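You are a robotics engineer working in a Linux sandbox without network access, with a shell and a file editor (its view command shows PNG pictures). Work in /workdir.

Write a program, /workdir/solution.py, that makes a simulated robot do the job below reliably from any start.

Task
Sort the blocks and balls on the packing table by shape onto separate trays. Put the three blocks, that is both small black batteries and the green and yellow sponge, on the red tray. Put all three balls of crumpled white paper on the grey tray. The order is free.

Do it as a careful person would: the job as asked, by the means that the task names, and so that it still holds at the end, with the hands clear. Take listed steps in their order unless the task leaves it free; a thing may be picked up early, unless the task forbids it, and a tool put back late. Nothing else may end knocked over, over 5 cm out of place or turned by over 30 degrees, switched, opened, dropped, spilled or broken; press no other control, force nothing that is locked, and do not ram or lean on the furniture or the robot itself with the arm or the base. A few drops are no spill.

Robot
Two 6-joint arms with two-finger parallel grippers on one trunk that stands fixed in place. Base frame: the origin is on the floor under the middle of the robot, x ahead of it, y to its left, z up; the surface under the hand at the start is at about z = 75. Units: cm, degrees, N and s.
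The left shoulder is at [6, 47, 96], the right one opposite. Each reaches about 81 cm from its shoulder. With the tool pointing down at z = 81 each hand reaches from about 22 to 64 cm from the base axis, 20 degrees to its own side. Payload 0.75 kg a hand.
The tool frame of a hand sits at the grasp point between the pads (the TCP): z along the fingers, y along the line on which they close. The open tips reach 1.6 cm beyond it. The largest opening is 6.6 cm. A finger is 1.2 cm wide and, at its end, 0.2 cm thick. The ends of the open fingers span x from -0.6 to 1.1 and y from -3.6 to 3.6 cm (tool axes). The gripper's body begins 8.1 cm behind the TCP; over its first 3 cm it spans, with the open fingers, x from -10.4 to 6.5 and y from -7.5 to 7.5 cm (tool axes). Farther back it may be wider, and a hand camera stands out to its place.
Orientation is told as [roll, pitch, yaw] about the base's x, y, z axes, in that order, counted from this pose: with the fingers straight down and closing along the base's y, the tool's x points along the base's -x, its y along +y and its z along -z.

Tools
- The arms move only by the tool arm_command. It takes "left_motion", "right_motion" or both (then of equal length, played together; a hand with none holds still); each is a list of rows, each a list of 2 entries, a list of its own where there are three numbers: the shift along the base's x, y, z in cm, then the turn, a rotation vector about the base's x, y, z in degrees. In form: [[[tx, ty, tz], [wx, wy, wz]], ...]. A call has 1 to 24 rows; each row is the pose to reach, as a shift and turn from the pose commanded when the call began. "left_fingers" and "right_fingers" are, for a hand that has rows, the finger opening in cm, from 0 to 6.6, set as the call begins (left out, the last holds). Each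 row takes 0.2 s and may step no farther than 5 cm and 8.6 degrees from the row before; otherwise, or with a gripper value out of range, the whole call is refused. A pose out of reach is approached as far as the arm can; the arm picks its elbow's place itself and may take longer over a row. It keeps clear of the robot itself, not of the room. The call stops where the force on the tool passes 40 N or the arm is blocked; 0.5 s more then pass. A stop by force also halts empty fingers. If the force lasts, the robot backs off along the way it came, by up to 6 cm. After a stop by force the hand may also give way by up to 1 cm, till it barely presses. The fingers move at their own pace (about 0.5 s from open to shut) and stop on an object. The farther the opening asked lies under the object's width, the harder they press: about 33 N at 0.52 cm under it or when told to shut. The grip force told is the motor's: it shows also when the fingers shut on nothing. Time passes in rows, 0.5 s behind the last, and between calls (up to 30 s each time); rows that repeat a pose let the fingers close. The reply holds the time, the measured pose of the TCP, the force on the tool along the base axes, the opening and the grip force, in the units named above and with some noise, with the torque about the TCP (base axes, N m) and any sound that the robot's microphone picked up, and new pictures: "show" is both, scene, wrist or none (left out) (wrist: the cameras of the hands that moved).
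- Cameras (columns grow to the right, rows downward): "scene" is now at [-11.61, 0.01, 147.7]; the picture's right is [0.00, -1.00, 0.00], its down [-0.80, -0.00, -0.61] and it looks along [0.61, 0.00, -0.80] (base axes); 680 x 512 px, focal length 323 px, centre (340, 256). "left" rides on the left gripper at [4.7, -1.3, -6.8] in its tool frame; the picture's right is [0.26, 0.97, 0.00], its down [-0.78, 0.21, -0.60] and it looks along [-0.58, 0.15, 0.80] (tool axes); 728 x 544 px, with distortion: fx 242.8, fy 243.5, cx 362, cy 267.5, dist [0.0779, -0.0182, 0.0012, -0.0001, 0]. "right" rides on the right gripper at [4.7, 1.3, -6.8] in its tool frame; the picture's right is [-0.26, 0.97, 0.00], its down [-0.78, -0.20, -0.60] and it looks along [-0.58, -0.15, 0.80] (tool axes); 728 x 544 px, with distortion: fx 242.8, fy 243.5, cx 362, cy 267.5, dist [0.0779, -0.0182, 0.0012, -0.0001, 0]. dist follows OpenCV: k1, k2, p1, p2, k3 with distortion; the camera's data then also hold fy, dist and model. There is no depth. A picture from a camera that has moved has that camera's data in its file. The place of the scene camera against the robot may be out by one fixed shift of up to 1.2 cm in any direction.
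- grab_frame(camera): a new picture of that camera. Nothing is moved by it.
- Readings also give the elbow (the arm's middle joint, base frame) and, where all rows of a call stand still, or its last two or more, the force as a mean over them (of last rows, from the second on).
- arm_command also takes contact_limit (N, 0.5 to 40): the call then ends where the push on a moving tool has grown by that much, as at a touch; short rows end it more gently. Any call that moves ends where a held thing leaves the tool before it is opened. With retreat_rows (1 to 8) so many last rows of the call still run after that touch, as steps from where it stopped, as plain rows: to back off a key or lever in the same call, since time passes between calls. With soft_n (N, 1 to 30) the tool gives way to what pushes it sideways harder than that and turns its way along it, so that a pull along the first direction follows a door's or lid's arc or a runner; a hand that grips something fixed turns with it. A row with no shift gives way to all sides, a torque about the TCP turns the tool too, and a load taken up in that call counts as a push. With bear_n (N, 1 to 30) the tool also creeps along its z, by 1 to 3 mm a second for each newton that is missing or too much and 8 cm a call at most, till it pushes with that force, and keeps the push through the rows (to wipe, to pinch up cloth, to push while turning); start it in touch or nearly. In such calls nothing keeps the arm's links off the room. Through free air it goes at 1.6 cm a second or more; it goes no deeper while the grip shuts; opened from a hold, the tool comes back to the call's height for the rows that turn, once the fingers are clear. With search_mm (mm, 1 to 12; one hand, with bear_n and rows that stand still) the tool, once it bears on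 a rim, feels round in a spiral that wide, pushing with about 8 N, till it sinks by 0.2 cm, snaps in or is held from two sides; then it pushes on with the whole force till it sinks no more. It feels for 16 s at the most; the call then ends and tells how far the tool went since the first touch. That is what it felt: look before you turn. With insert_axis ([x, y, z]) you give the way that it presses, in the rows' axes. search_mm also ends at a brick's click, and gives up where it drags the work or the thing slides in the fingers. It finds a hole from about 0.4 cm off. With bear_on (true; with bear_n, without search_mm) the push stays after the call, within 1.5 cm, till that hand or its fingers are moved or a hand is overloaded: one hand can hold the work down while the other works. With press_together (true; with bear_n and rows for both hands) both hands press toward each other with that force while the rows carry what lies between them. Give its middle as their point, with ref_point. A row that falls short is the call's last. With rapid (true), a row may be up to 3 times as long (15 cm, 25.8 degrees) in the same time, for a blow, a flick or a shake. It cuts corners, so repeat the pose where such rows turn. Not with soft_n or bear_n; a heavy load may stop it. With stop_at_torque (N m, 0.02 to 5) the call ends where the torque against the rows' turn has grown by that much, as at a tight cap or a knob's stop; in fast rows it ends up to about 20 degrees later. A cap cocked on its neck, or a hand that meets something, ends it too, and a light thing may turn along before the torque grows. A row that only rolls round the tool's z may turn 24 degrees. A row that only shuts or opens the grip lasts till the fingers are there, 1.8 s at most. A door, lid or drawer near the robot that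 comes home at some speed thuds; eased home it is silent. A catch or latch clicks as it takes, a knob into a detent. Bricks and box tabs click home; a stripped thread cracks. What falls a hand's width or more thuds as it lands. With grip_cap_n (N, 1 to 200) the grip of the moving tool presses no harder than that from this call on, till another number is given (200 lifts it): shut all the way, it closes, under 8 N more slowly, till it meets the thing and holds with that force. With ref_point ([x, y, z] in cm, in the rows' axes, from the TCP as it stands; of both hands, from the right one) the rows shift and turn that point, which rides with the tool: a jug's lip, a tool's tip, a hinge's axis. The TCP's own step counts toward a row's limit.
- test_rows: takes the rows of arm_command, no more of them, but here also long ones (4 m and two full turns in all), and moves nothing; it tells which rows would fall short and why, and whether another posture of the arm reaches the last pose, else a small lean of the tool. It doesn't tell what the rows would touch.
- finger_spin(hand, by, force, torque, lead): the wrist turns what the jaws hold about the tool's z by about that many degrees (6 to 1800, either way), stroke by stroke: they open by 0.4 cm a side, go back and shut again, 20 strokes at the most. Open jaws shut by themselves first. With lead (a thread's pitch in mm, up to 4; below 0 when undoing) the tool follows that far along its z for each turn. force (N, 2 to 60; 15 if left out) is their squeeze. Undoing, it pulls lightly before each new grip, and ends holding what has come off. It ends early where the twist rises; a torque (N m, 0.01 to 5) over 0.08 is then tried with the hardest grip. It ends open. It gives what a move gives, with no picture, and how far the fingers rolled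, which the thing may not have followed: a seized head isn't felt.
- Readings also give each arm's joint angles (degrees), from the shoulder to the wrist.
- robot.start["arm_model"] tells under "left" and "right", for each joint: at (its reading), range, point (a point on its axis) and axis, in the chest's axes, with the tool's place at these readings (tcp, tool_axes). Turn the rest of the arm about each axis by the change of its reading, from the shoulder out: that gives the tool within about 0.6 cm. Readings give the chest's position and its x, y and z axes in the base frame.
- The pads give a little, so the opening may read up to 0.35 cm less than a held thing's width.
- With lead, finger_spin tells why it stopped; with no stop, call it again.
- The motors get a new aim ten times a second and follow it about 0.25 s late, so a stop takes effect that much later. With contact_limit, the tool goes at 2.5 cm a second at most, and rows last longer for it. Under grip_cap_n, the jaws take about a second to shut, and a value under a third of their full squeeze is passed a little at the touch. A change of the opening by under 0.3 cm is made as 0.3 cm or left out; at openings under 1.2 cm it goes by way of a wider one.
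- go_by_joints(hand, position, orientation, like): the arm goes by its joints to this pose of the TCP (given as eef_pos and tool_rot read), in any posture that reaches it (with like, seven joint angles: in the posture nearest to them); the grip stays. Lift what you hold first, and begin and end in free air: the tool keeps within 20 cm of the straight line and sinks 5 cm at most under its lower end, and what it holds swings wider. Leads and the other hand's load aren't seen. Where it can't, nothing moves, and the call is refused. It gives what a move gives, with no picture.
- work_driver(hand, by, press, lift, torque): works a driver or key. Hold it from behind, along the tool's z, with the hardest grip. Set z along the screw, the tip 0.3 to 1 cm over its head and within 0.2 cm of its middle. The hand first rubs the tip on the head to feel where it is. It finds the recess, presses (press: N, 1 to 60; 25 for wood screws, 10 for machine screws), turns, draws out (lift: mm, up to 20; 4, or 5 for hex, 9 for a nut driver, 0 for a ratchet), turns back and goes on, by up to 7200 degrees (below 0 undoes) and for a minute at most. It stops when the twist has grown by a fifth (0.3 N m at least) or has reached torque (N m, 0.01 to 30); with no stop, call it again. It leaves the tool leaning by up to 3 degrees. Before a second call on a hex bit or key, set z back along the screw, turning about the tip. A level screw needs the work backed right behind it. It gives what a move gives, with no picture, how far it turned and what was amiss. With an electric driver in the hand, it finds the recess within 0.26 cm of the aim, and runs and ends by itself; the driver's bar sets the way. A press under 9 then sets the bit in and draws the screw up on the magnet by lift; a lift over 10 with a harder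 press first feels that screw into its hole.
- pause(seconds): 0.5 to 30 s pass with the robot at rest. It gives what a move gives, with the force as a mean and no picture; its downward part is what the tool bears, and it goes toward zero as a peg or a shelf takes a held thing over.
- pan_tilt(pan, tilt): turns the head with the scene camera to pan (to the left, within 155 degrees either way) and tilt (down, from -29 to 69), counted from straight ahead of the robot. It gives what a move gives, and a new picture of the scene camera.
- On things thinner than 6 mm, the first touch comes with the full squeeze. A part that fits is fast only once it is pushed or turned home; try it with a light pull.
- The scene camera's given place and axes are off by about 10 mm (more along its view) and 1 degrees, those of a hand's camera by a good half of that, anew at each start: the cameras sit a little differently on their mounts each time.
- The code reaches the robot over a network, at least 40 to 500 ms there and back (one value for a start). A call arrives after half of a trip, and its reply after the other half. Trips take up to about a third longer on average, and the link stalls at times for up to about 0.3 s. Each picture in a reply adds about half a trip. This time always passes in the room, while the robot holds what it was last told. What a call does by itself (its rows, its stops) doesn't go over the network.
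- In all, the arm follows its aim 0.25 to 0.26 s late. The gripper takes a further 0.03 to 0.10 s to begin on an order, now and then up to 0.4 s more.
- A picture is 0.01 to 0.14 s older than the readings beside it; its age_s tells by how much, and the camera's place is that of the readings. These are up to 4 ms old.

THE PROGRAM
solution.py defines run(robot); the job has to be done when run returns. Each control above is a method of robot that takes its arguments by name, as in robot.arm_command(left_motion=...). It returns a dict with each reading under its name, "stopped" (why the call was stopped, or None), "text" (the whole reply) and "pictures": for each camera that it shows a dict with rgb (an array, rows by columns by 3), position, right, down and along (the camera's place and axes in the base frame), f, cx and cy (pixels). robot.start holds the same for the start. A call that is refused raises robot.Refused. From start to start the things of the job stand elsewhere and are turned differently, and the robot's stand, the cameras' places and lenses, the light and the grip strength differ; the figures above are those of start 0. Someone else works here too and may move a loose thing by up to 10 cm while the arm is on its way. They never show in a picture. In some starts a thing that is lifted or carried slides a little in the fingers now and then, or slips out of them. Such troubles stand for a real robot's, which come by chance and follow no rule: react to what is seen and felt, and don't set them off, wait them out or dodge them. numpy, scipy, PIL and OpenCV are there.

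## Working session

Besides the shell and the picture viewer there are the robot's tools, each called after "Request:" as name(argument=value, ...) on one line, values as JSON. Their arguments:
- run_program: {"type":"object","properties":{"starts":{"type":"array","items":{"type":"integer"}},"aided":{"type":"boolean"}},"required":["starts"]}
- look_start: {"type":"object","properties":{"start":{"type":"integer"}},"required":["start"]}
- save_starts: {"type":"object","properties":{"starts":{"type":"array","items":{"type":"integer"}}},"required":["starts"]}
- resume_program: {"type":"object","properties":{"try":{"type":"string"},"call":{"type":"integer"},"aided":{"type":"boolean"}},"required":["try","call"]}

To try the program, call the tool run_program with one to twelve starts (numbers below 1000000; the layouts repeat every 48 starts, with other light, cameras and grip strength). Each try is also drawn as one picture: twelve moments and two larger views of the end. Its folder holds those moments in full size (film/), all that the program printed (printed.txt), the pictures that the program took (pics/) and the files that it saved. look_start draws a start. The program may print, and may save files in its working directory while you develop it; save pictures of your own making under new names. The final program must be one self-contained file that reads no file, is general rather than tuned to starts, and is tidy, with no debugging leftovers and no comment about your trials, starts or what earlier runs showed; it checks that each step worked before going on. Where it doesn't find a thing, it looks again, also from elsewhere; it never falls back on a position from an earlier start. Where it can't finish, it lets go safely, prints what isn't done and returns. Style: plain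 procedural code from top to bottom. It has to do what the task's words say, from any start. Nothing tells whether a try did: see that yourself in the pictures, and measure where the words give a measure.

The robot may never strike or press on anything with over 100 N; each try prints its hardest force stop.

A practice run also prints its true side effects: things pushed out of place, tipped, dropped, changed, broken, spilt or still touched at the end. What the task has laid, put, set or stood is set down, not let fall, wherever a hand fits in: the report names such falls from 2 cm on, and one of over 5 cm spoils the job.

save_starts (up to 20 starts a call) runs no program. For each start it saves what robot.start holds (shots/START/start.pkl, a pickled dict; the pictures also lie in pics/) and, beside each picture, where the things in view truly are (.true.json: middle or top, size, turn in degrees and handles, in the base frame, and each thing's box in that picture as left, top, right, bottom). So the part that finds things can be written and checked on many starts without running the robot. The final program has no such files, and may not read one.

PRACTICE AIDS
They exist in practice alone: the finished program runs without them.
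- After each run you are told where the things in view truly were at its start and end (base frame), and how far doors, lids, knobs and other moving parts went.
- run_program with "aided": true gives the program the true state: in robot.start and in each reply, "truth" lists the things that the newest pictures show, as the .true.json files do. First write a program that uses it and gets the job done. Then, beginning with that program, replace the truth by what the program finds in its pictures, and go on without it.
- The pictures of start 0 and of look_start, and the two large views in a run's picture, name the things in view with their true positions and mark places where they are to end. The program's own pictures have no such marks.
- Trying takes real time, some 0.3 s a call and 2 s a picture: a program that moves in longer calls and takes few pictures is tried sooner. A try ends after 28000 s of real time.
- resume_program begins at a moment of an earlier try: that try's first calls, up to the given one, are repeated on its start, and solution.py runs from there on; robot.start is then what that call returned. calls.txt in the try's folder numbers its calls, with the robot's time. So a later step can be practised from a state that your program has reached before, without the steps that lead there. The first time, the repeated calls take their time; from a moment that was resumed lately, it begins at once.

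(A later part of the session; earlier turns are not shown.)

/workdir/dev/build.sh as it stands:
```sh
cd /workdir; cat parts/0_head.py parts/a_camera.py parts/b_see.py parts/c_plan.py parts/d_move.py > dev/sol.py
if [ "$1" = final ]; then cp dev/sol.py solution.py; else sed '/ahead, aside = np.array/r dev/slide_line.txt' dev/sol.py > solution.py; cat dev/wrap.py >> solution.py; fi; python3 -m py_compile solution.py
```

```bash
cd /workdir && sh dev/build.sh; grep -E "^(J|E|SEARCH|SURVEY|ALIGN|SINK)|go_by" runs/037_start224/trace.txt | cut -c1-420 | head -30; tail -22 runs/037_start224/trace.txt | cut -c1-150
```

```text
J [-10.7, -16.0, 0.0, 112.3, 0.8, 84.2, -10.9]
  #2 go_by_joints {'hand': 'left', 'position': [33, 52, 103], 'orientation': [0, 0, 0], 'like': [-10.7, -16.0, 0.0, 112.3, 179.0, -84.2, 169.10000000000002]}
J [-10.6, -15.7, 0.0, 112.3, 0.0, 83.6, -10.5]
J [-10.6, -15.7, 0.0, 112.3, 0.0, 83.6, -10.5]
J [-10.3, -14.8, 0.0, 111.7, 0.8, 84.0, -10.5]
  #4 go_by_joints {'hand': 'right', 'position': [33, -52, 103], 'orientation': [0, 0, 0], 'like': [-10.3, -14.8, 0.0, 111.7, 179.0, -84.0, 169.5]}
J [-10.6, -14.8, 0.0, 112.3, 0.0, 83.5, -10.6]
J [-10.6, -14.8, 0.0, 112.3, 0.0, 83.5, -10.6]
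SURVEY ({'red': [53.8, -9.4, 0.2], 'grey': [51.7, 12.4, -0.7]}, 9, 'todo', ['sponge[32.52, -35.23]y-61 s4.0 v0.99 c66/5', 'battery[26.88, 4.28]y-14 s4.0 v0.99 c28/4', 'ball[27.33, -5.36]y-17 s4.0 v0.99 c16/5', 'ball[25.3, 33.13]y43 s3.6 v0.99 c18/5', 'battery[23.84, -26.14]y-85 s2.5 v0.84 c31/3', 'long ball[27.27, 23.31]y15 s1.1 v1.00 c31/6'], 'done', [])
SEARCH ({'red': [53.8, -9.4, 0.2], 'grey': [51.7, 12.4, -0.7]}, 9, 'todo', ['ball[26.88, 33.04]y-14 s4.0 v0.98 c14/5', 'long ball[29.33, 23.25]y11 s1.6 v0.99 c28/6', 'ball[29.02, -5.35]y-61 s4.0 v0.98 c13/5', 'battery[28.92, 4.1]y-15 s4.0 v0.98 c26/5', 'battery[25.61, -26.78]y-66 s4.0 v0.98 c11/0', 'sponge[32.87, -36.11]y-61 s4.0 v1.00 c60/7'], 'done', [])
SURVEY ({'red': [53.7, -9.6, 0.0], 'grey': [51.6, 12.2, -1.2]}, 9, 'todo', ['sponge[32.5, -35.39]y-63 s4.0 v1.00 c68/5', 'ball[25.26, 32.99]y46 s4.0 v0.99 c17/5', 'battery[26.87, 4.17]y-14 s4.0 v0.99 c28/4', 'ball[27.24, -5.45]y-14 s4.0 v0.99 c16/6', 'battery[23.78, -26.2]y-86 s2.6 v0.87 c31/3', 'long ball[27.2, 23.17]y16 s1.2 v1.00 c30/6'], 'done', [])
ALIGN_SCENE (True, [1.16, -0.46])
SURVEY ({'red': [54.8, -10.0, -0.0], 'grey': [52.8, 11.8, -1.0]}, 9, 'todo', ['sponge[33.67, -35.86]y-62 s4.0 v1.00 c67/5', 'battery[24.95, -26.7]y-86 s4.0 v0.97 c31/3', 'ball[26.4, 32.56]y44 s4.0 v0.99 c17/5', 'long ball[28.36, 22.72]y15 s4.0 v0.99 c30/6', 'battery[28.0, 3.73]y-13 s4.0 v0.99 c28/4', 'ball[28.46, -5.95]y-16 s4.0 v0.99 c16/5'], 'done', [])
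SINK 0.01
SINK -0.07
SURVEY ({'red': [54.8, -10.0, 0.0], 'grey': [52.8, 11.8, -0.8]}, 9, 'todo', ['sponge[33.66, -35.84]y-62 s4.0 v1.00 c67/5', 'battery[24.96, -26.67]y-86 s4.0 v0.96 c32/3', 'ball[26.42, 32.57]y43 s4.0 v1.00 c18/5', 'battery[28.06, 3.71]y-14 s4.0 v1.00 c28/4', 'ball[28.42, -5.94]y-17 s4.0 v0.99 c17/5'], 'done', ['long ball[48.05, 6.77]y-8 s4.0 v0.99 c28/11'])
SINK 0.13
SINK 0.18
SURVEY ({'red': [54.9, -10.0, 0.3], 'grey': [52.8, 11.8, -0.7]}, 9, 'todo', ['sponge[33.67, -35.85]y-62 s4.0 v1.00 c67/5', 'battery[24.96, -26.67]y-86 s4.0 v0.97 c32/3', 'ball[26.41, 32.53]y44 s4.0 v1.00 c18/5', 'battery[28.07, 3.7]y-14 s4.0 v1.00 c28/4'], 'done', ['long ball[48.1, 6.77]y-7 s4.0 v0.98 c28/11', 'ball[54.63, 15.48]y12 s4.0 v0.98 c22/8'])
SINK -0.03
SINK -0.04
  #122 l 3 [-0.0, 0.1, -1.0]  -> [26.87, 33.04, 80.37] [-3.0, -0.0, 0.0] F [0.0, -2.0, 8.0] w 6.59 0.0  
  #123 l 3 [-0.1, 0.0, -1.0]  -> [26.8, 33.11, 79.38] [-3.0, -0.0, -0.0] F [2.0, 1.0, 8.0] w 6.59 0.1  
  #124 l 3 [0.0, -0.1, -1.0]  -> [26.86, 33.04, 78.38] [-3.0, 0.0, 0.0] F [3.0, 0.0, 7.0] w 6.59 0.0  
  #125 l 2 [-0.0, 0.0, -0.9]  -> [26.75, 33.01, 77.47] [-3.0, 0.0, 0.0] F [2.0, -1.0, 7.0] w 6.59 0.1  
SINK -0.03
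  #126 l 6 [0.0, 0.0, 0.0] {'grip_cap_n': 10, 'left_fingers': 0.0} -> [26.66, 33.04, 77.35] [-3.0, 0.0, -0.0] F [-0.0, -0.0, 6.0] w 3.98 6.8  
  #127 l 6 [0.0, 0.0, 8.7]  -> [26.15, 33.36, 85.09] [-3.0, -2.0, 1.0] F [-0.0, -1.0, -11.0] w 3.63 7.6  
TAKE ([26.66, 33.04, 77.35], [-3.0, 0.0, -0.0])
  #128 l 2 [0.0, 0.0, -1.0]  -> [26.66, 33.05, 85.12] [-3.0, -0.0, -0.0] F [0.0, -2.0, 7.0] w 3.63 7.5  
  #129 l 3 [-0.5, 0.3, -1.0]  -> [26.27, 33.34, 84.2] [-3.0, -1.0, 1.0] F [3.0, 0.0, 8.0] w 3.63 7.6  
  #130 l 3 [-0.1, 0.0, -1.0]  -> [26.09, 33.38, 83.17] [-3.0, -2.0, 1.0] F [0.0, -1.0, 7.0] w 3.63 7.4  
  #131 l 3 [0.1, -0.0, -1.0]  -> [26.11, 33.39, 82.14] [-3.0, -2.0, 1.0] F [1.0, -1.0, 7.0] w 3.63 7.8  
  #132 l 3 [0.0, -0.0, -1.0]  -> [26.22, 33.36, 81.07] [-3.0, -2.0, 1.0] F [-0.0, -1.0, 7.0] w 3.63 8.0  
  #133 l 3 [-0.1, 0.0, -1.0]  -> [26.1, 33.4, 80.12] [-4.0, -1.0, 0.0] F [2.0, -0.0, 7.0] w 3.63 7.7  
  #134 l 3 [0.0, -0.0, -1.0]  -> [25.98, 33.47, 79.1] [-4.0, -2.0, 1.0] F [-2.0, 1.0, 7.0] w 3.63 8.0  
  #135 l 3 [0.2, -0.1, -1.0]  -> [26.11, 33.34, 78.09] [-3.0, -2.0, 1.0] F [-3.0, 2.0, 7.0] w 3.63 8.0  
  #136 l 2 [0.0, 0.0, -0.6]  -> [26.25, 33.28, 77.46] [-3.0, -2.0, 1.0] F [0.0, -1.0, 7.0] w 3.63 7.4  
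SINK -0.04
  #137 l 3 [0.0, 0.0, 0.0] {'left_fingers': 6.6} -> [26.32, 33.17, 77.42] [-3.0, -1.0, 0.0] F [-2.0, 0.0, -1.0] w 6.59 0.1  
  #138 l 9 [0.0, 0.0, 8.6]  -> [25.79, 33.51, 85.15] [-4.0, -3.0, 1.0] F [0.0, -1.0, -11.0] w 6.59 0.1  
  #139 l 2 [0.0, 0.0, 2.8]  -> [25.87, 33.44, 88.03] [-4.0, -3.0, 1.0] F [1.0, -2.0, -10.0] w 6.59 0.1  
  #140 l 7 [7.1, 18.6, 15.0] {'left_fingers': 6.6} -> [33.17, 51.66, 103.44] [0.0, 2.0, -1.0] F [-9.0, -1.0, -7.0] w 6.59 0.1  
```

```bash
cd /workdir && ls && cat dev/build.sh && wc -l parts/* && cat parts/0_head.py parts/a_camera.py
```

```text
__pycache__
dev
old1
old2
old3
old4
old5
old6
parts
pics
runs
shots
solution.py
start0
cd /workdir; cat parts/0_head.py parts/a_camera.py parts/b_see.py parts/c_plan.py parts/d_move.py > dev/sol.py
if [ "$1" = final ]; then cp dev/sol.py solution.py; else sed '/ahead, aside = np.array/r dev/slide_line.txt' dev/sol.py > solution.py; cat dev/wrap.py >> solution.py; fi; python3 -m py_compile solution.py
   56 parts/0_head.py
   94 parts/a_camera.py
  346 parts/b_see.py
  269 parts/c_plan.py
  464 parts/d_move.py
 1229 total
"""Sort the blocks onto the red tray and the paper balls onto the grey tray.

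Each round looks at the table with the scene camera, plans one transfer, homes in on
the thing with the hand's camera, and sets it down by feel. Units: cm, degrees, N.
"""
import contextlib
import itertools

import cv2
import numpy as np
from scipy import ndimage
from scipy.optimize import least_squares, minimize
from scipy.spatial.transform import Rotation

# The work. "round" is the radius of a thing's corners, "force" the grip to hold it with.
TABLE = 75.0
TRAYS = {"red": {"size": (34.0, 22.0), "top": 80.0, "round": 0.0},
         "grey": {"size": (24.0, 20.0), "top": 78.0, "round": 0.0}}
TRAY_FLOOR = 0.35
PER_TRAY = 3
KINDS = {"sponge": {"count": 1, "size": (9.0, 6.0), "top": 78.2, "round": 0.5, "tray": "red", "force": 8},
         "sponge on edge": {"count": 1, "size": (9.0, 3.2), "top": 81.3, "round": 0.5, "tray": "red", "force": 8},
         "battery": {"count": 2, "size": (7.0, 4.0), "top": 78.0, "round": 0.0, "tray": "red", "force": 20},
         "long ball": {"count": 1, "size": (9.0, 5.0), "top": 79.0, "round": 2.3, "tray": "grey", "force": 10},
         "ball": {"count": 2, "size": (5.5, 5.2), "top": 79.5, "round": 2.5, "tray": "grey", "force": 10}}

# The robot. Points of the hand are in tool axes, those of a finger from its inner face.
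HANDS = {"left": 1, "right": -1}
SHOULDER = np.array([6.0, 47.0, 96.0])
ARM_LENGTH, REACH, EASY_REACH, WRIST = 60.6, 59.0, 56.3, 20.0
DECK_EDGE, DECK_TOP = 18.0, 83.5
OPEN = 6.6
UP = np.array([0.0, 0.0, 1.0])
DOWN = np.diag([-1.0, 1.0, -1.0])
FINGER_EDGES = (((1.3, 1.29, -0.9), (0.8, 0.19, 1.6), 14),
                ((0.8, 0.0, 1.6), (-0.19, 0.0, 1.6), 5),
                ((-0.19, 0.0, 1.6), (-1.28, 0.3, -1.4), 14))
FINGER = np.vstack([np.linspace(*ends, 4) for ends in (
    ((-0.4, 0.2, 1.6), (-1.0, 1.0, -0.5)), ((-1.2, 1.2, -1.2), (-2.4, 2.0, -4.5)),
    ((0.9, 0.2, 1.6), (1.3, 1.1, -0.5)), ((1.6, 1.4, -1.3), (2.9, 2.1, -4.0)))])
BODY = np.array([(x, y, -6.8) for x in (-2.5, 2.5) for y in (-7.5, 7.5)]
                + [(x, y, z) for x, z in ((5.0, -6.7), (6.5, -7.7), (-10.4, -8.1), (-7.0, -8.1))
                   for y in (-2.0, 2.0)] + [(4.0, 0.0, -9.5)])

# The moves.
GRIP_HEIGHT = 77.5
CARRY_HEIGHT = 86.0
LOOK_BACK = 11.0
END_GRIP, SHALLOW_GRIP, RUN_UP = 2.4, 3.3, 8.0
LEANS = np.arange(-10.0, 40.1, 2.0)
RELAY_COST = 3.0
TOO_COSTLY = 60.0
TRIES = 8
ROUNDS = 30


# ---------------------------------------------------------------- cameras

def camera_of(picture, mount=np.zeros(6)):
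    """A picture with its lens and pose. mount corrects the pose: a shift in cm
    and a turn in degrees, both along the camera's own axes."""
    axes = np.array([picture["right"], picture["down"], picture["along"]], float)
    fx, fy = picture["f"], picture.get("fy", picture["f"])
    return {"rgb": picture["rgb"],
            "lens": np.array([[fx, 0, picture["cx"]], [0, fy, picture["cy"]], [0, 0, 1.0]]),
            "dist": np.array(picture.get("dist", np.zeros(5)), float),
            "at": np.array(picture["position"], float) + mount[:3] @ axes,
            "axes": Rotation.from_rotvec(mount[3:], degrees=True).as_matrix() @ axes}


def project(cam, points):
    """Pixels of points (..., 3); far outside the picture for those out of view."""
    local = (np.asarray(points, float) - cam["at"]) @ cam["axes"].T
    depth = np.maximum(local[..., 2], 1e-3)
    x, y = local[..., 0] / depth, local[..., 1] / depth
    r2 = x * x + y * y
    k1, k2, p1, p2 = cam["dist"][:4]
    gain = 1 + k1 * r2 + k2 * r2 * r2
    bent = np.stack([x * gain + 2 * p1 * x * y + p2 * (r2 + 2 * x * x),
                     y * gain + 2 * p2 * x * y + p1 * (r2 + 2 * y * y)], -1)
    pixels = bent * np.diag(cam["lens"])[:2] + cam["lens"][:2, 2]
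    return np.where((r2 < 3.4)[..., None], pixels, -1000.0)


def sample(image, pixels):
    return ndimage.map_coordinates(image, [pixels[..., 1], pixels[..., 0]], order=1, mode="nearest")


def find_edges(image, pixels, normals, reach):
    """The steepest rise of the image along each normal."""
    steps = np.arange(-reach - 1, reach + 1.01, 0.25)
    profile = sample(image, pixels[:, None] + normals[:, None] * steps[:, None])
    rise = profile[:, 8:] - profile[:, :-8]
    return pixels + normals * steps[4:-4][rise.argmax(1)][:, None]


def finger_outline(cam, tcp, axes, opening=OPEN):
    """Pixels and outward normals along the outline of the fingers' ends."""
    pixels, normals = [], []
    for side in (1, -1):
        for start, end, count in FINGER_EDGES:
            line = np.linspace(start, end, count + 2)[1:-1] + [0, opening / 2, 0]
            seen = project(cam, tcp + (line * [1, side, 1]) @ axes.T)
            along = np.gradient(seen, axis=-2)
            along /= np.linalg.norm(along, axis=-1, keepdims=True) + 1e-9
            pixels.append(seen)
            normals.append(along[..., ::-1] * [-side, side])
    return np.concatenate(pixels, -2), np.concatenate(normals, -2)


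def fit_mount(pictures, tcp, axes):
    """How a hand's camera really sits on the hand, given the hand's pose in the first of some pictures.
    In their mean only the dark fingers stay sharp."""
    brightness = np.log(cv2.GaussianBlur(np.mean([picture["rgb"] for picture in pictures], (0, 3)), (0, 0), 1.0) + 30)

    def outline(mount):
        return finger_outline(camera_of(pictures[0], mount), tcp, axes)

    def contrast(pixels, normals, reach):
        step = sample(brightness, pixels + reach * normals) - sample(brightness, pixels - reach * normals)
        return np.clip(step, -1, 0.5).sum(-1)

    def refined(mount):
        for reach in (7, 5, 3):
            pixels, normals = outline(mount)
            edges = find_edges(brightness, pixels, normals, reach)
            mount = least_squares(lambda m: np.r_[((outline(m)[0] - edges) * normals).sum(1), m],
                                  mount, loss="cauchy", f_scale=0.8).x
        return mount

    cam, mounts = camera_of(pictures[0]), []
    for depth in np.arange(-3, 3.1, 0.5):
        shifts = at_height(grid(-2, 2, -2, 2, 0.12).reshape(-1, 2), depth)
        scores = contrast(*finger_outline({**cam, "at": cam["at"] + shifts[:, None] @ cam["axes"]}, tcp, axes), 4)
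        mounts.append((scores.max(), np.r_[shifts[scores.argmax()], 0, 0, 0]))
    mounts = [refined(mount) for _, mount in sorted(mounts, key=lambda pair: -pair[0])[:4]]
    return max(mounts, key=lambda mount: contrast(*outline(mount), 2))


def finger_mask(cam, tcp, axes, opening):
    """The pixels that the fingers, and the hand behind them, may cover."""
    height, width = cam["rgb"].shape[:2]
    mask = np.zeros((height, width), np.uint8)
    outlines = sorted(np.split(finger_outline(cam, tcp, axes, opening)[0], 2), key=lambda line: line[:, 0].mean())
    for outline, side in zip(outlines, (0, width)):
        foot = outline[-1] + 4 * (outline[-1] - outline[-8])
        polygon = np.vstack([outline, foot, (side, height + 200), (side, outline[0, 1] - 25)])
        cv2.fillPoly(mask, [polygon.round().astype(np.int32)], 1)
    return morph(mask, cv2.MORPH_DILATE, disc(3))
```

```bash
cd /workdir && cat parts/b_see.py
```

```text
# ---------------------------------------------------------------- seeing

def heading(yaw):
    """Unit vectors along and across a yaw (or an array of them)."""
    cos, sin = np.cos(np.radians(yaw)), np.sin(np.radians(yaw))
    return np.stack([cos, sin], -1), np.stack([-sin, cos], -1)


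def make_box(at, yaw, size, top):
    """Trays, things and obstacles are all boxes that stand on the table."""
    return {"at": np.array(at, float), "yaw": yaw, "size": size, "top": top, "round": 0.0}


def box_distance(points, box):
    """Signed distance of points (..., 2) from a box's outline."""
    offset = points - box["at"]
    along, across = (np.abs(offset[..., 0] * axis[..., 0] + offset[..., 1] * axis[..., 1]) - size / 2 + box["round"]
                     for axis, size in zip(heading(box["yaw"]), box["size"]))
    outside = np.hypot(np.maximum(along, 0), np.maximum(across, 0))
    return outside + np.minimum(np.maximum(along, across), 0) - box["round"]


def box_corners(middle, yaw, size, heights):
    along, across = heading(yaw)
    return np.array([[*(middle + i * size[0] / 2 * along + j * size[1] / 2 * across), z]
                     for i in (-1, 1) for j in (-1, 1) for z in heights])


def grid(x0, x1, y0, y1, cell):
    return np.stack(np.meshgrid(np.arange(x0, x1, cell), np.arange(y0, y1, cell), indexing="ij"), -1)


def at_height(xy, z):
    return np.concatenate([xy, np.full(np.shape(xy)[:-1] + (1,), z)], -1)


def disc(radius):
    return cv2.getStructuringElement(cv2.MORPH_ELLIPSE, (2 * int(round(radius)) + 1,) * 2)


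def morph(mask, operation, kernel):
    return cv2.morphologyEx(mask.astype(np.uint8), operation, kernel) > 0


def top_view(cam, image, cells, z):
    """The image as it falls on the cells at height z; zero where they are out of view."""
    pixels = project(cam, at_height(cells, z)).astype(np.float32)
    return cv2.remap(image.astype(np.float32), pixels, None, cv2.INTER_LINEAR)


def add_colours(cam, blur, clear=None):
    """Adds to a camera its clear pixels and three log-colour planes, counted from the wood of
    the table so that light and colour cast drop out: warm (red against blue), green and light."""
    rgb = cv2.GaussianBlur(cam["rgb"].astype(np.float32), (0, 0), blur) + 0.7
    red, green, blue = np.log(rgb).transpose(2, 0, 1)
    colours = np.dstack([red - blue, green - (red + blue) / 2, np.log(rgb.mean(2))])
    cam["clear"] = np.ones(red.shape, bool) if clear is None else clear
    table = grid(22, 62, -55, 45, 0.5)
    seen = top_view(cam, colours, table, TABLE)[top_view(cam, cam["clear"], table, TABLE) > 0.99]
    wood = seen[(seen[:, 0] > 0.25) & (np.abs(seen[:, 1] - 0.1) < 0.14)]
    cam["colours"] = colours - (np.median(wood, 0) if len(wood) > 30 else [0.56, 0.11, 4.4])
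    return cam


def cell_size(cells):
    return cells[1, 0, 0] - cells[0, 0, 0]


def on_level(cam, points, level):
    """Where the camera's rays through the points meet a level."""
    return cam["at"][:2] + (points[:, :2] - cam["at"][:2]) * (cam["at"][2] - level) / (cam["at"][2] - points[:, 2:])


def cover(cam, cells, level, points):
    """How far each cell of a top view lies within the outline of a convex body, from 0 to 1."""
    corners = (on_level(cam, points, level) - cells[0, 0])[:, ::-1] / cell_size(cells)
    hull = cv2.convexHull(np.clip(corners * 16, -1e6, 1e6).astype(np.int32))
    return cv2.fillConvexPoly(np.zeros(cells.shape[:2], np.uint8), hull, 255, cv2.LINE_AA, 4) / np.float32(255)


def body_of(thing):
    """Points of a tray's or thing's body, or of its upper layer if it has one, and of its upper face."""
    at, yaw, top = thing["at"], thing["yaw"], thing["top"]
    if thing["round"] < 2:
        return [box_corners(at, yaw, thing["size"], z) for z in ([top - thing.get("layer", top - TABLE), top], [top])]
    turn, rise = np.meshgrid(np.radians(np.arange(0, 360, 20)), np.radians([-25, 0, 25, 50, 75]))
    ring = np.c_[(np.cos(turn) * np.cos(rise)).ravel(), (np.sin(turn) * np.cos(rise)).ravel()]
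    points = np.c_[at + (ring * thing["size"] / 2) @ np.array(heading(yaw)),
                   TABLE + (top - TABLE) * (1 + np.sin(rise).ravel()) / 2]
    return points, points


def fit_body(cam, cells, level, thing, own, ground, stiffness, walls, afloat=False):
    """Shifts and turns a tray or thing, and if afloat also lifts it, until it covers the cells of its own colour and
    none of the ground. Cells that are neither may hide it. walls tells how much these two count on its walls,
    which may mirror the ground. Returns it with the areas that speak for and against it."""
    cell, lever = cell_size(cells), np.radians(thing["size"][0] / 2)
    masks = [cv2.GaussianBlur(mask.astype(np.float32), (0, 0), 0.3 / cell) * cell ** 2 for mask in (own, ground)]

    def changed(change):
        return {**thing, "at": thing["at"] + change[:2], "yaw": thing["yaw"] + change[2] / lever,
                "top": thing["top"] + change[3:].sum()}

    def areas(change):
        body, face = (cover(cam, cells, level, points) for points in body_of(changed(change)))
        return [share * np.vdot(mask, body) + (1 - share) * np.vdot(mask, face) for mask, share in zip(masks, walls)]

    def misfit(change):
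        covered, clash = areas(change)
        return clash - covered + stiffness * np.linalg.norm(change)

    change = np.zeros(3 + afloat)
    for reach in (2.0, -0.6):
        simplex = change + reach * np.eye(len(change) + 1, len(change), -1)
        change = minimize(misfit, change, method="Nelder-Mead",
                          options={"initial_simplex": simplex, "xatol": 0.02, "fatol": 0.02}).x
    covered, clash = areas(change)
    return {**changed(change), "covered": covered, "clash": clash + masks[0].sum() - covered}


def tray_colour(colours, name):
    warm, green, light = np.moveaxis(colours, -1, 0)
    if name == "red":
        return (green < -0.23) & (warm > -0.1) & (light > -2.5)
    return (warm < -0.42) & (warm > -0.8) & (np.abs(green + 0.08) < 0.08) & (light > -0.9)


def wood_colour(colours):
    warm, green, light = np.moveaxis(colours, -1, 0)
    return (warm > -0.22) & (np.abs(green) < 0.12) & (light > -1.2)


def paleness(colours):
    """How much cooler than the wood a colour is. The table's own light warms whatever lies in shadow."""
    return -colours[..., 0] - 0.17 * np.clip(colours[..., 2], -1.2, 0.4)


def scourer_colour(colours):
    """Green against red tells the sponge's top from the wood, in gloss and shadow too."""
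    warm, green, _ = np.moveaxis(colours, -1, 0)
    return (green - warm / 2 > 0.26) & (green > -0.025)


def fit_sponge(cam, sponge, near):
    """Follows the sponge from where it was last seen, mainly by its part near a place. Its apparent size tells
    its height against the hand."""
    (x, y), level = sponge["at"], sponge["top"]
    cells = grid(x - 9, x + 9, y - 9, y + 9, 0.06)
    colours = top_view(cam, cam["colours"], cells, level)
    weight = (top_view(cam, cam["clear"], cells, level) > 0.99) * np.where(colours[..., 2] > -2.8, 1, 0.4)
    weight /= 1 + (np.linalg.norm(cells - near, axis=-1) / 6) ** 4
    own = scourer_colour(colours)
    return fit_body(cam, cells, level, {**sponge, "layer": 0.8}, own * weight, ~own * weight, 0.02, (1, 1), afloat=True)


def fit_tray(cam, tray, near, radius):
    """Fits a tray to what a camera shows of it, mainly within a radius of a place."""
    (x, y), level = tray["at"], tray["top"]
    cells = grid(x - 28, x + 26, y - 22, y + 22, 0.2)
    colours = top_view(cam, cam["colours"], cells, level)
    clear = top_view(cam, cam["clear"], cells, level) > 0.99
    weight = clear / (1 + (np.linalg.norm(cells - near, axis=-1) / radius) ** 4)
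    own, ground = tray_colour(colours, tray["name"]) & clear, wood_colour(colours)
    depth = -box_distance(cells, tray)
    if tray["name"] == "red":
        ground |= tray_colour(colours, "grey") & (depth < 3) & (colours[..., 2] < 0.4)
    else:
        if (own & (depth > 3)).any():
            own &= colours[..., 2] < np.median(colours[own & (depth > 3), 2]) + 0.25
        own = morph(own, cv2.MORPH_OPEN, disc(2))
        ground |= (np.abs(colours[..., 1] + 0.03) > 0.2) & (colours[..., 2] > -1.2) & (depth < 3)
    return fit_body(cam, cells, level, tray, own * weight, ground * weight, 0.3, (0.7, 0.7))


def find_trays(cam):
    """Both trays, or None. Each is the patch of its colour and size that stands out best from what
    lies around it; the grey one is sought just left of the red one, as the scale and the mailer are grey too."""
    cell, trays = 0.5, {}
    cells = grid(15, 105, -65, 65, cell)
    for name, tray in TRAYS.items():
        mask = tray_colour(top_view(cam, cam["colours"], cells, tray["top"]), name).astype(float)
        size = np.array(tray["size"]) / cell
        inside, around = (ndimage.uniform_filter(mask, window.astype(int)) for window in (size, size + 8))
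        score = inside * size.prod() * 2.5 - around * (size + 8).prod() * 1.5
        if trays:
            offset = cells - trays["red"]["at"]
            score[(np.linalg.norm(offset, axis=-1) > 40) | (offset[..., 1] < 0)] = -np.inf
        best = np.unravel_index(score.argmax(), score.shape)
        if inside[best] < 0.5:
            return None
        trays[name] = fit_tray(cam, {"name": name, "at": cells[best], "yaw": 0.0, **tray},
                               cells[best] - [tray["size"][0] / 2, 0], 18.0)
    return trays


def separate(mask, cell):
    """The blobs of a mask, with those that touch at a waist taken apart."""
    labels, count = ndimage.label(mask)
    for label in range(1, count + 1):
        blob = labels == label
        if blob.sum() * cell ** 2 < 6:
            continue
        depth = ndimage.distance_transform_edt(blob) * cell
        for waist in (0.8, 1.1, 1.4, 1.7, 2.0, 2.3):
            cores, number = ndimage.label(depth > waist)
            deep = [i for i in range(1, number + 1) if depth[cores == i].max() > max(waist + 0.3, 1.5)]
            if len(deep) > 1:
                nearest = np.argmin([ndimage.distance_transform_edt(cores != i) for i in deep], 0)
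                yield from (blob & (nearest == i) for i in range(len(deep)))
                break
        else:
            yield blob


def measure(points):
    """Middle, yaw, length and width of a set of points, taken across its narrowest way."""
    hull = cv2.convexHull(points.astype(np.float32))[:, 0].astype(float)
    yaws = np.arange(-90, 90, 0.5)
    yaw = yaws[np.ptp(hull @ heading(yaws)[1].T, axis=0).argmin()]
    axes = np.array(heading(yaw))
    local = hull @ axes.T
    return (local.max(0) + local.min(0)) / 2 @ axes, yaw, *np.ptp(local, axis=0)


def identify(cam, cells, level, blob, colours, ground, kinds, known):
    """Which of the kinds a blob of the top view shows, and where it lies; None if it has no thing's size.
    Shape and colour decide, and so does what is known to lie there or elsewhere, as far as that was sure."""
    cell = cell_size(cells)
    middle, yaw, length, width = measure(cells[blob])
    area = blob.sum() * cell ** 2
    least, longest = (20, 20) if "sponge" in kinds else (10, 14)
    if not (least < area < 100 and length < longest and 2 < width < 11):
        return None
    crop = tuple(slice(max(int(i.min() - 4 / cell), 0), int(i.max() + 4 / cell)) for i in np.nonzero(blob))
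    cells, blob, colours, ground = cells[crop], blob[crop], colours[crop], ground[crop]
    core = morph(blob, cv2.MORPH_ERODE, disc(0.4 / cell))
    around = morph(blob, cv2.MORPH_DILATE, disc(3 / cell)) & ~morph(blob, cv2.MORPH_DILATE, disc(1 / cell)) & ground
    _, green, light = np.median(colours[core], 0)
    hints = {"battery": -200 * (green + 0.085) - 6 * (light - (np.median(colours[around, 2]) if around.any() else 0)),
             "sponge": 20 * max(scourer_colour(colours[blob]).mean() - 0.35, 0)}
    # Gloss on the wood beside a plain thing is pale too, but less so.
    own = blob if "sponge" in kinds else blob * np.clip(5 * paleness(colours) - 1.1, 0, 1)
    fits, scores = [], np.zeros(len(kinds))
    for i, kind in enumerate(kinds):
        olds = [old for old in known if old["kind"] == kind]
        here = same_place({"at": middle}, olds, 3.5) or {"yaw": yaw, "sure": 0.0}
        rivals = sorted((old["sure"] for old in olds if old is not here), reverse=True)[KINDS[kind]["count"] - 1:]
        guesses = [{"kind": kind, "at": middle, "yaw": guess, **KINDS[kind]} for guess in {yaw, here["yaw"]}]
        fits.append(min((fit_body(cam, cells, level, guess, own, ground, 0.1, (1, 0)) for guess in guesses),
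                        key=lambda fit: fit["clash"]))
        scores[i] = hints.get(kind, 0) - 16.5 * fits[i]["clash"] / area + here["sure"] - max(rivals, default=0)
    ranked = np.sort(np.r_[scores, scores.max() - 4])
    best = fits[scores.argmax()]
    body = cover(cam, cells, level, body_of(best)[0])
    return {**best, "sure": ranked[-1] - ranked[-2], "shown": (body * (blob | ground)).sum() / max(body.sum(), 1)}


def off_table(cells, wood):
    """The cells before the table's front edge, where the floor shows. A hidden edge is taken to run on sideways."""
    labels, _ = ndimage.label(morph(wood, cv2.MORPH_OPEN, disc(0.5 / cell_size(cells))))
    wood = (np.bincount(labels.ravel())[labels] * cell_size(cells) ** 2 > 15) & (labels > 0)
    if not wood.any():
        return wood
    points = np.argwhere(wood)
    points = np.vstack([points, points[0] + [(100, -1000), (100, 1000)]])
    table = cv2.fillConvexPoly(np.zeros(wood.shape, np.uint8), cv2.convexHull(points[:, ::-1].astype(np.int32)), 1)
    return ~np.maximum.accumulate(table > 0) & (cells[..., 0] < DECK_EDGE + 10)


def same_place(thing, others, within=4.0):
    """The nearest of the others, if it lies at the thing's place."""
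    near = [(np.linalg.norm(other["at"] - thing["at"]), i) for i, other in enumerate(others)]
    return others[min(near)[1]] if near and min(near)[0] < within else None


def find_things(cam, cells, trays, known=()):
    """The things that a camera shows within the cells."""
    cell, level = cell_size(cells), 78.0
    colours = top_view(cam, cam["colours"], cells, level)
    warm, green, light = np.moveaxis(colours, -1, 0)
    clear = top_view(cam, cam["clear"], cells, level) > 0.99
    for box in robot_boxes():
        if box["top"] < cam["at"][2] - 2:
            clear &= cover(cam, cells, level, body_of(box)[0]) == 0
    spongy = clear & (green > 0.13) & (light > -1.6)
    clear &= spongy | ~off_table(cells, clear & wood_colour(colours))
    pale = paleness(colours) > 0.26
    plain = clear & pale & ~spongy
    # The grey tray, and whatever else is plain and wider than any thing, is furniture.
    # Things on it or beside it stand out by their brightness.
    grey = trays["grey"]
    furniture = ndimage.distance_transform_edt(ndimage.binary_fill_holes(plain)) * cell > 4.3
    furniture = (ndimage.distance_transform_edt(~furniture) * cell < 5.3) & furniture.any()
    furniture |= cover(cam, cells, level, body_of({**grey, "size": np.add(grey["size"], 2)})[0]) > 0
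    shade = np.clip(128 + 40 * np.where(clear, light, 0), 0, 255).astype(np.uint8)
    base = np.maximum(cv2.medianBlur(shade, 2 * int(8 / cell) + 1), ndimage.grey_opening(shade, int(7 / cell)))
    contrast = (shade - base.astype(float)) / 40
    plain &= ~furniture | (contrast > 0.18) | (contrast < -1.2)
    things = []
    for mask, kinds, prior in ((spongy, ["sponge", "sponge on edge"], ()),
                               (plain, ["battery", "long ball", "ball"], known)):
        solid = ndimage.binary_fill_holes(morph(mask, cv2.MORPH_CLOSE, disc(0.25 / cell)))
        for blob in separate(morph(solid, cv2.MORPH_OPEN, disc(0.7 / cell)), cell):
            place = cells[blob].mean(0)
            distinct = tray_under(place, trays) and (mask is spongy or np.percentile(np.abs(contrast[blob]), 80) > 0.38)
            shadow = np.median(warm[blob]) > 0.35
            if in_work_area(place, trays) and not shadow and (furniture[blob].mean() < 0.6 or distinct):
                ground = clear & ~solid & (bool(distinct) | ~(furniture & pale))
                things.append(identify(cam, cells, level, blob, colours, ground, kinds, prior))
    things = sorted(filter(None, things), key=lambda thing: -thing["sure"])
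    return [thing for i, thing in enumerate(things) if not same_place(thing, things[:i], 2.5)]


def tray_under(xy, trays):
    """The name of the tray that a place lies in, or None."""
    return next((name for name, tray in trays.items() if box_distance(xy, tray) < -1.5), None)


def stock_front(trays):
    """Where the stock begins that stands to the right of the trays."""
    return trays["grey"]["at"][0] - 7.5


def in_work_area(xy, trays):
    """Whether a place is in a tray or on the free table before the trays and what stands beside them."""
    grey = trays["grey"]
    front = grey["at"][0] - grey["size"][0] / 2 + 0.5 if xy[1] > grey["at"][1] - 12 else stock_front(trays)
    return (DECK_EDGE < xy[0] < front and abs(xy[1]) < 58) or tray_under(xy, trays) is not None


def find_overhangs(cam, tray):
    """Boxes round whatever reaches over the tray's rim from outside."""
    cell, z = 0.4, tray["top"] + 0.8
    x, y = tray["at"]
    cells = grid(x - 24, x + 24, y - 22, y + 22, cell)
    warm, _, light = np.moveaxis(top_view(cam, cam["colours"], cells, z), -1, 0)
    depth = -box_distance(cells, tray)
    labels, count = ndimage.label(morph((warm < -0.2) & (light > 0.55) & (depth > -4), cv2.MORPH_OPEN, disc(1)))
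    boxes = []
    for blob in (labels == i for i in range(1, count + 1)):
        if depth[blob].max() > 0.8 and depth[blob].min() < -3 and blob.sum() * cell ** 2 > 40:
            middle, yaw, length, width = measure(cells[blob])
            boxes.append(make_box(middle, yaw, (length, width), z + 0.2))
    return boxes
```

```bash
cd /workdir && cat parts/c_plan.py
```

```text
# ---------------------------------------------------------------- planning
# The tool's turn is [yaw, lean, roll]. Leaning, the fingers point out along the yaw;
# rolling, the left finger rises. All functions here also take arrays of poses.

def wrap(angle, period=360.0):
    return (angle + period / 2) % period - period / 2


def make_turn(yaw, lean, roll=0.0):
    return np.stack(np.broadcast_arrays(yaw, lean, roll), -1).astype(float)


def tool_axes(turn):
    """The tool's axes as the columns of a matrix."""
    along, across = (at_height(axis, 0.0) for axis in heading(turn[..., 0]))
    lean, roll = np.radians(turn[..., 1:2]), np.radians(turn[..., 2:3])
    across, up = np.cos(roll) * across + np.sin(roll) * UP, np.cos(roll) * UP - np.sin(roll) * across
    fingers = np.sin(lean) * along - np.cos(lean) * up
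    return np.stack([np.cross(across, fingers), across, fingers], -1)


def backed_off(tcp, turn, distance):
    return tcp - distance * tool_axes(turn)[..., 2]


def bearing(hand, xy):
    """The yaw in which a place lies from a hand's shoulder."""
    offset = np.asarray(xy)[..., :2] - SHOULDER[:2] * [1, HANDS[hand]]
    return np.degrees(np.arctan2(offset[..., 1], offset[..., 0]))


def strain(hand, tcp, turn):
    """The cost of a pose to the arm, infinite near its joints' limits. A stretched arm costs, as the
    friction in its elbow then reads as a force large enough to stop it."""
    fingers = tool_axes(turn)[..., 2]
    wrist = tcp - WRIST * fingers
    offset = wrist - SHOULDER * [1, HANDS[hand], 1]
    span = np.linalg.norm(offset, axis=-1)
    slope = (np.arcsin(offset[..., 2] / span) - np.arccos(np.minimum(span / ARM_LENGTH, 1)))[..., None]
    forearm = np.cos(slope) * at_height(heading(bearing(hand, wrist))[0], 0.0) + np.sin(slope) * UP
    bend = np.degrees(np.arccos(np.clip((forearm * fingers).sum(-1), -1, 1)))
    twist = wrap(turn[..., 0] - bearing(hand, wrist))
    fits = (span < REACH) & (span > 16) & (bend > 18) & (bend < 118) & (np.abs(twist) < 150)
    return np.where(fits, (np.maximum(span - EASY_REACH, 0) / 1.5) ** 2, np.inf)


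def clearance(points, boxes):
    """The least distance of a set of points (..., n, 3) from the boxes."""
    least = 10.0
    for box in boxes:
        aside, above = box_distance(points[..., :2], box), points[..., 2] - box["top"]
        gap = np.hypot(np.maximum(aside, 0), np.maximum(above, 0)) + np.minimum(np.maximum(aside, above), 0)
        least = np.minimum(least, gap.min(-1))
    return least


def gap_between(first, second):
    """The gap between two boxes on the table, below zero where they overlap."""
    offset = second["at"] - first["at"]
    direct = offset / (np.linalg.norm(offset, axis=-1, keepdims=True) + 1e-9)

    def extent(box, way):
        return box["round"] + sum(np.abs((way * axis).sum(-1)) * (size / 2 - box["round"])
                                  for axis, size in zip(heading(box["yaw"]), box["size"]))

    return np.max([np.abs((offset * way).sum(-1)) - extent(first, way) - extent(second, way)
                   for way in (direct, *heading(first["yaw"]), *heading(second["yaw"]))], 0)


def crowding(gap, wanted):
    """The cost of having less room than wanted."""
    return 4 * np.maximum(wanted - gap, 0) ** 2 + 12 * np.maximum(0.5 - gap, 0)


def finger_points(opening):
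    return np.vstack([(FINGER + [0, opening / 2, 0]) * [1, side, 1] for side in (1, -1)])


def placed(points, tcp, turn):
    return tcp[..., None, :] + points @ np.swapaxes(tool_axes(turn), -1, -2)


def narrow_opening(kind):
    return min(OPEN, KINDS[kind]["size"][1] + 1.5)


def robot_boxes():
    """The robot's deck and the bases of its arms."""
    bases = [make_box(SHOULDER[:2] * [1, side], 0.0, (17, 17), 100.0) for side in HANDS.values()]
    return bases + [make_box([DECK_EDGE - 20, 0], 0.0, (40, 200), DECK_TOP)]


def fixed_boxes(trays):
    """The trays' walls, and the stock that stands beside the trays."""
    boxes = []
    for tray in trays.values():
        (length, width), (along, across) = tray["size"], heading(tray["yaw"])
        for offset, size in ((along * (length / 2 - 0.2), (0.4, width)), (across * (width / 2 - 0.2), (length, 0.4))):
            boxes += [make_box(tray["at"] + side * offset, tray["yaw"], size, tray["top"]) for side in (1, -1)]
    right = trays["red"]["at"][1] - trays["red"]["size"][1] / 2
    return boxes + [make_box([stock_front(trays) + 20, right - 21], 0.0, (40, 40), 81.0)]


def short_of(xy, yaw, offset):
    return xy - offset * heading(yaw)[0]


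def grip_point(xy, turn, offset):
    """Where the TCP goes to grip a thing, with the lower fingertip just clear of the table."""
    pads = at_height(short_of(xy, turn[..., 0], offset), GRIP_HEIGHT - 0.6)
    return backed_off(pads, turn, 0.6 + np.abs(turn[..., 2:]) / 32)


def grip_cost(hand, offset, kind, xy, turn, boxes):
    """The cost of getting the fingers round a thing and lifting it. With an offset, they slide in from its end."""
    tcp = grip_point(xy, turn, offset)
    path = [backed_off(tcp, turn, back) for back in (0, LOOK_BACK / 3, LOOK_BACK)]
    if offset:
        path += [grip_point(xy, turn, np.sign(offset) * share * RUN_UP) for share in (0.65, 1)]
    fingers, body = (np.min([clearance(placed(points, place, turn), boxes) for place in path], 0)
                     for points in (finger_points(narrow_opening(kind)), BODY))
    path.append(at_height(tcp[..., :2], CARRY_HEIGHT))
    return crowding(fingers, 1.1) + crowding(body, 1.5) + np.max([strain(hand, place, turn) for place in path], 0)


def grip_options(hand, offset, thing, boxes):
    """For each lean, the best turn to grip a thing with and its cost. A roll lifts a finger
    clear of what stands beside the thing. A way that failed there before costs more."""
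    kind = thing["kind"]
    yaws = thing["yaw"] + np.arange(0, 360, 15 if kind == "ball" else 180)
    rolls = (0,) if kind == "sponge" else (-20, -10, 0, 10, 20)
    turn = make_turn(*np.meshgrid(yaws, LEANS, rolls)).reshape(len(LEANS), -1, 3)
    yaw, lean, roll = np.moveaxis(turn, -1, 0)
    cost = (lean / 22) ** 2 + (roll / 11) ** 2 + 0.6 * (wrap(yaw - bearing(hand, thing["at"])) / 120) ** 2
    cost += 0.15 * np.sin(np.radians(yaw - thing["yaw"])) ** 2
    cost += (offset < 0) * (1.5 + (np.maximum(lean, 0) / 8) ** 2)
    for tried_hand, tried_turn, extra in thing["tried"]:
        cost += (tried_hand == hand) * extra * np.exp(-((wrap(turn - tried_turn) / [40, 20, 10]) ** 2).sum(-1))
    cost += grip_cost(hand, offset, kind, thing["at"], turn, boxes)
    return cost.min(1), turn[np.arange(len(LEANS)), cost.argmin(1)]


def put_options(hand, offset, kind, spots, yaws, boxes, room):
    """The ways to set a thing down on the spots, each with the lean that suits it best.
    Returns places, turns and costs."""
    xy, yaw = np.repeat(spots, len(yaws), 0), np.tile(np.array(yaws, float), len(spots))
    gap = np.min([gap_between({**KINDS[kind], "at": xy, "yaw": yaw}, box) for box in boxes], 0)
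    xy, yaw, gap = xy[gap > 0.4], yaw[gap > 0.4], gap[gap > 0.4]
    leans = LEANS[LEANS >= 0]
    cost = strain(hand, at_height(short_of(xy, yaw, offset), CARRY_HEIGHT)[:, None], make_turn(yaw[:, None], leans))
    cost += (leans / 22) ** 2 + (leans / 34) ** 8
    turn, cost = make_turn(yaw, leans[cost.argmin(1)]), cost.min(1)
    xy, turn, gap, cost = (a[np.isfinite(cost)] for a in (xy, turn, gap, cost))
    tcp = at_height(short_of(xy, turn[:, 0], offset), GRIP_HEIGHT + TRAY_FLOOR)
    cost += 0.6 * crowding(gap, room) + (wrap(turn[:, 0] - bearing(hand, xy)) / (22 if kind == "sponge" else 160)) ** 2
    cost += 0.6 * crowding(clearance(placed(finger_points(narrow_opening(kind)), tcp, turn), boxes), 1.2)
    cost += crowding(clearance(placed(BODY, tcp, turn), boxes), 1.3)
    return xy, turn, cost


def tray_options(hand, offset, thing, view):
    """The ways to set a thing down in its tray."""
    tray = view["trays"][thing["tray"]]
    length, width = tray["size"]
    local = grid(-length / 2 + 3, 6, -width / 2 + 3, width / 2 - 2.9, 0.7).reshape(-1, 2)
    boxes = view["fixed"] + view["done"] + [other for other in view["todo"] if tray_under(other["at"], view["trays"])]
    return put_options(hand, offset, thing["kind"], tray["at"] + local @ np.array(heading(tray["yaw"])),
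                       tray["yaw"] - HANDS[hand] * np.arange(-15, 91, 15), boxes, 2.4)


def match_leans(kind, costs, put_lean):
    """A thing comes down tilted by the change of the lean. For each put, the cheapest grip."""
    tilt = np.abs(put_lean[:, None] - LEANS)
    scale, most = (40, 40) if kind == "ball" else (11, 16)
    cost = np.where(tilt <= most, costs + (tilt / scale) ** 2, np.inf)
    return cost.min(1), cost.argmin(1)


def obstacles(view, thing, shift=0.0):
    """What stands round a thing, shifted as the thing's own place has been corrected, and the robot."""
    others = view["fixed"] + [other for other in view["todo"] + view["done"] if other is not thing]
    return [{**box, "at": box["at"] + shift} for box in others] + robot_boxes()


def transfers(thing, offsets, view):
    """The cheapest ways for a thing into its tray, about one for each spot. Where "via" is set,
    the thing has to be laid out first, by that hand and with that offset."""
    kind, boxes = thing["kind"], obstacles(view, thing)
    grips = {grasp: grip_options(*grasp, thing, boxes) for grasp in itertools.product(HANDS, offsets)}
    via = min(grips, key=lambda grasp: grips[grasp][0].min())
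    best = {}
    for (hand, offset), (costs, turns) in grips.items():
        xy, turn, cost = tray_options(hand, offset, thing, view)
        direct, index = match_leans(kind, costs, turn[:, 1])
        relayed = match_leans(kind, (LEANS / 22) ** 2, turn[:, 1])[0] + grips[via][0].min()
        relayed += RELAY_COST * (1 + 3 * thing["relayed"] + 3 * (offset < 0) + (kind == "sponge"))
        total = cost + np.minimum(direct, relayed)
        for i in np.argsort(total)[:np.sum(total < TOO_COSTLY)]:
            best.setdefault((hand, offset, *np.round(xy[i] / 1.4), round(turn[i, 0] / 30)),
                            {"thing": thing, "hand": hand, "offset": offset, "cost": total[i], "floor": TRAY_FLOOR,
                             "via": via if relayed[i] < direct[i] else None, "delay": total[i] - cost[i],
                             "grip": turns[index[i]], "put": (xy[i], turn[i])})
    return sorted(best.values(), key=lambda way: way["cost"])[:260]


def hindrance(first, second):
    """For each pair of ways, the cost of how near the first's thing and fingers come to the second's thing."""
    (xy, turn), (other_xy, other_turn) = (map(np.array, zip(*(way["put"] for way in ways))) for ways in (first, second))
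    kind, other = first[0]["thing"]["kind"], second[0]["thing"]
    gap = gap_between({**KINDS[kind], "at": xy[:, None], "yaw": turn[:, :1]},
                      {**other, "at": other_xy, "yaw": other_turn[:, 0]})
    tcp = at_height(short_of(xy, turn[:, 0], np.array([[way["offset"]] for way in first])), GRIP_HEIGHT)
    fingers = placed(finger_points(narrow_opening(kind)), tcp, turn)
    room = clearance(fingers[:, None], [{**other, "at": other_xy[:, None], "yaw": other_turn[:, :1]}])
    return 0.6 * crowding(gap, 2.2) + 0.6 * crowding(room, 1.2) + TOO_COSTLY * (gap < 0.4)


def share_tray(options):
    """One way for each thing, such that all of them fit the tray together at the least cost.
    A way's "delay" grows with the trouble that taking it first would make."""
    count = len(options)
    total = np.zeros([1] * count, np.float32)
    for i, ways in enumerate(options):
        costs = np.array([way["cost"] for way in ways], np.float32)
        total = total + np.expand_dims(costs, [k for k in range(count) if k != i])
    for i, j in itertools.combinations(range(count), 2):
        pair = np.minimum(hindrance(options[i], options[j]), hindrance(options[j], options[i]).T).astype(np.float32)
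        total += np.expand_dims(pair, [k for k in range(count) if k not in (i, j)])
    chosen = [ways[i] for ways, i in zip(options, np.unravel_index(total.argmin(), total.shape))]
    for way, other in itertools.permutations(chosen, 2):
        way["delay"] += (hindrance([other], [way]) - hindrance([way], [other])).item()
    return chosen


def relay(way, boxes):
    """A transfer that lays the thing on free table, lined up for the hand that takes it on."""
    thing, (giver, offset), taker = way["thing"], way["via"], way["hand"]
    spots = grid(28, 43, -24, 25, 1.5).reshape(-1, 2)
    xy, turn, cost = put_options(giver, offset, thing["kind"], spots, np.arange(-180, 180, 15), boxes, 3.5)
    costs, turns = grip_options(giver, offset, thing, boxes)
    direct, index = match_leans(thing["kind"], costs, turn[:, 1])
    askew = wrap(turn[:, 0] - bearing(taker, xy), 180)
    next_turn = make_turn(bearing(taker, xy) + askew, max(way["put"][1][1] - 4, 0.0))
    cost += direct + (askew / 30) ** 2
    cost += sum(grip_cost(taker, way["offset"], thing["kind"], xy + [shift, 0], next_turn, boxes) for shift in (-1, 1))
    if not (cost < TOO_COSTLY).any():
        return None
    i = cost.argmin()
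    return {"thing": thing, "hand": giver, "offset": offset, "cost": cost[i], "floor": 0.0, "via": way["via"],
            "grip": turns[index[i]], "put": (xy[i], turn[i])}


def plan(view):
    """The next transfer, or None. Things that gave trouble come last. The sponge is taken
    by an end while that can be done, all else by its middle."""
    chosen = []
    for name in view["trays"]:
        options = []
        for thing in [thing for thing in view["todo"] if thing["tray"] == name][:PER_TRAY]:
            by_end = thing["kind"] == "sponge" and len(thing["tried"]) < TRIES - 2
            options.append(by_end and transfers(thing, (END_GRIP, -END_GRIP), view) or transfers(thing, (0,), view))
        if any(options):
            chosen += share_tray([ways for ways in options if ways])
    for way in sorted(chosen, key=lambda way: (len(way["thing"]["tried"]), way["delay"])):
        way = relay(way, obstacles(view, way["thing"])) if way["via"] else way
        if way:
            return way
    return None
```

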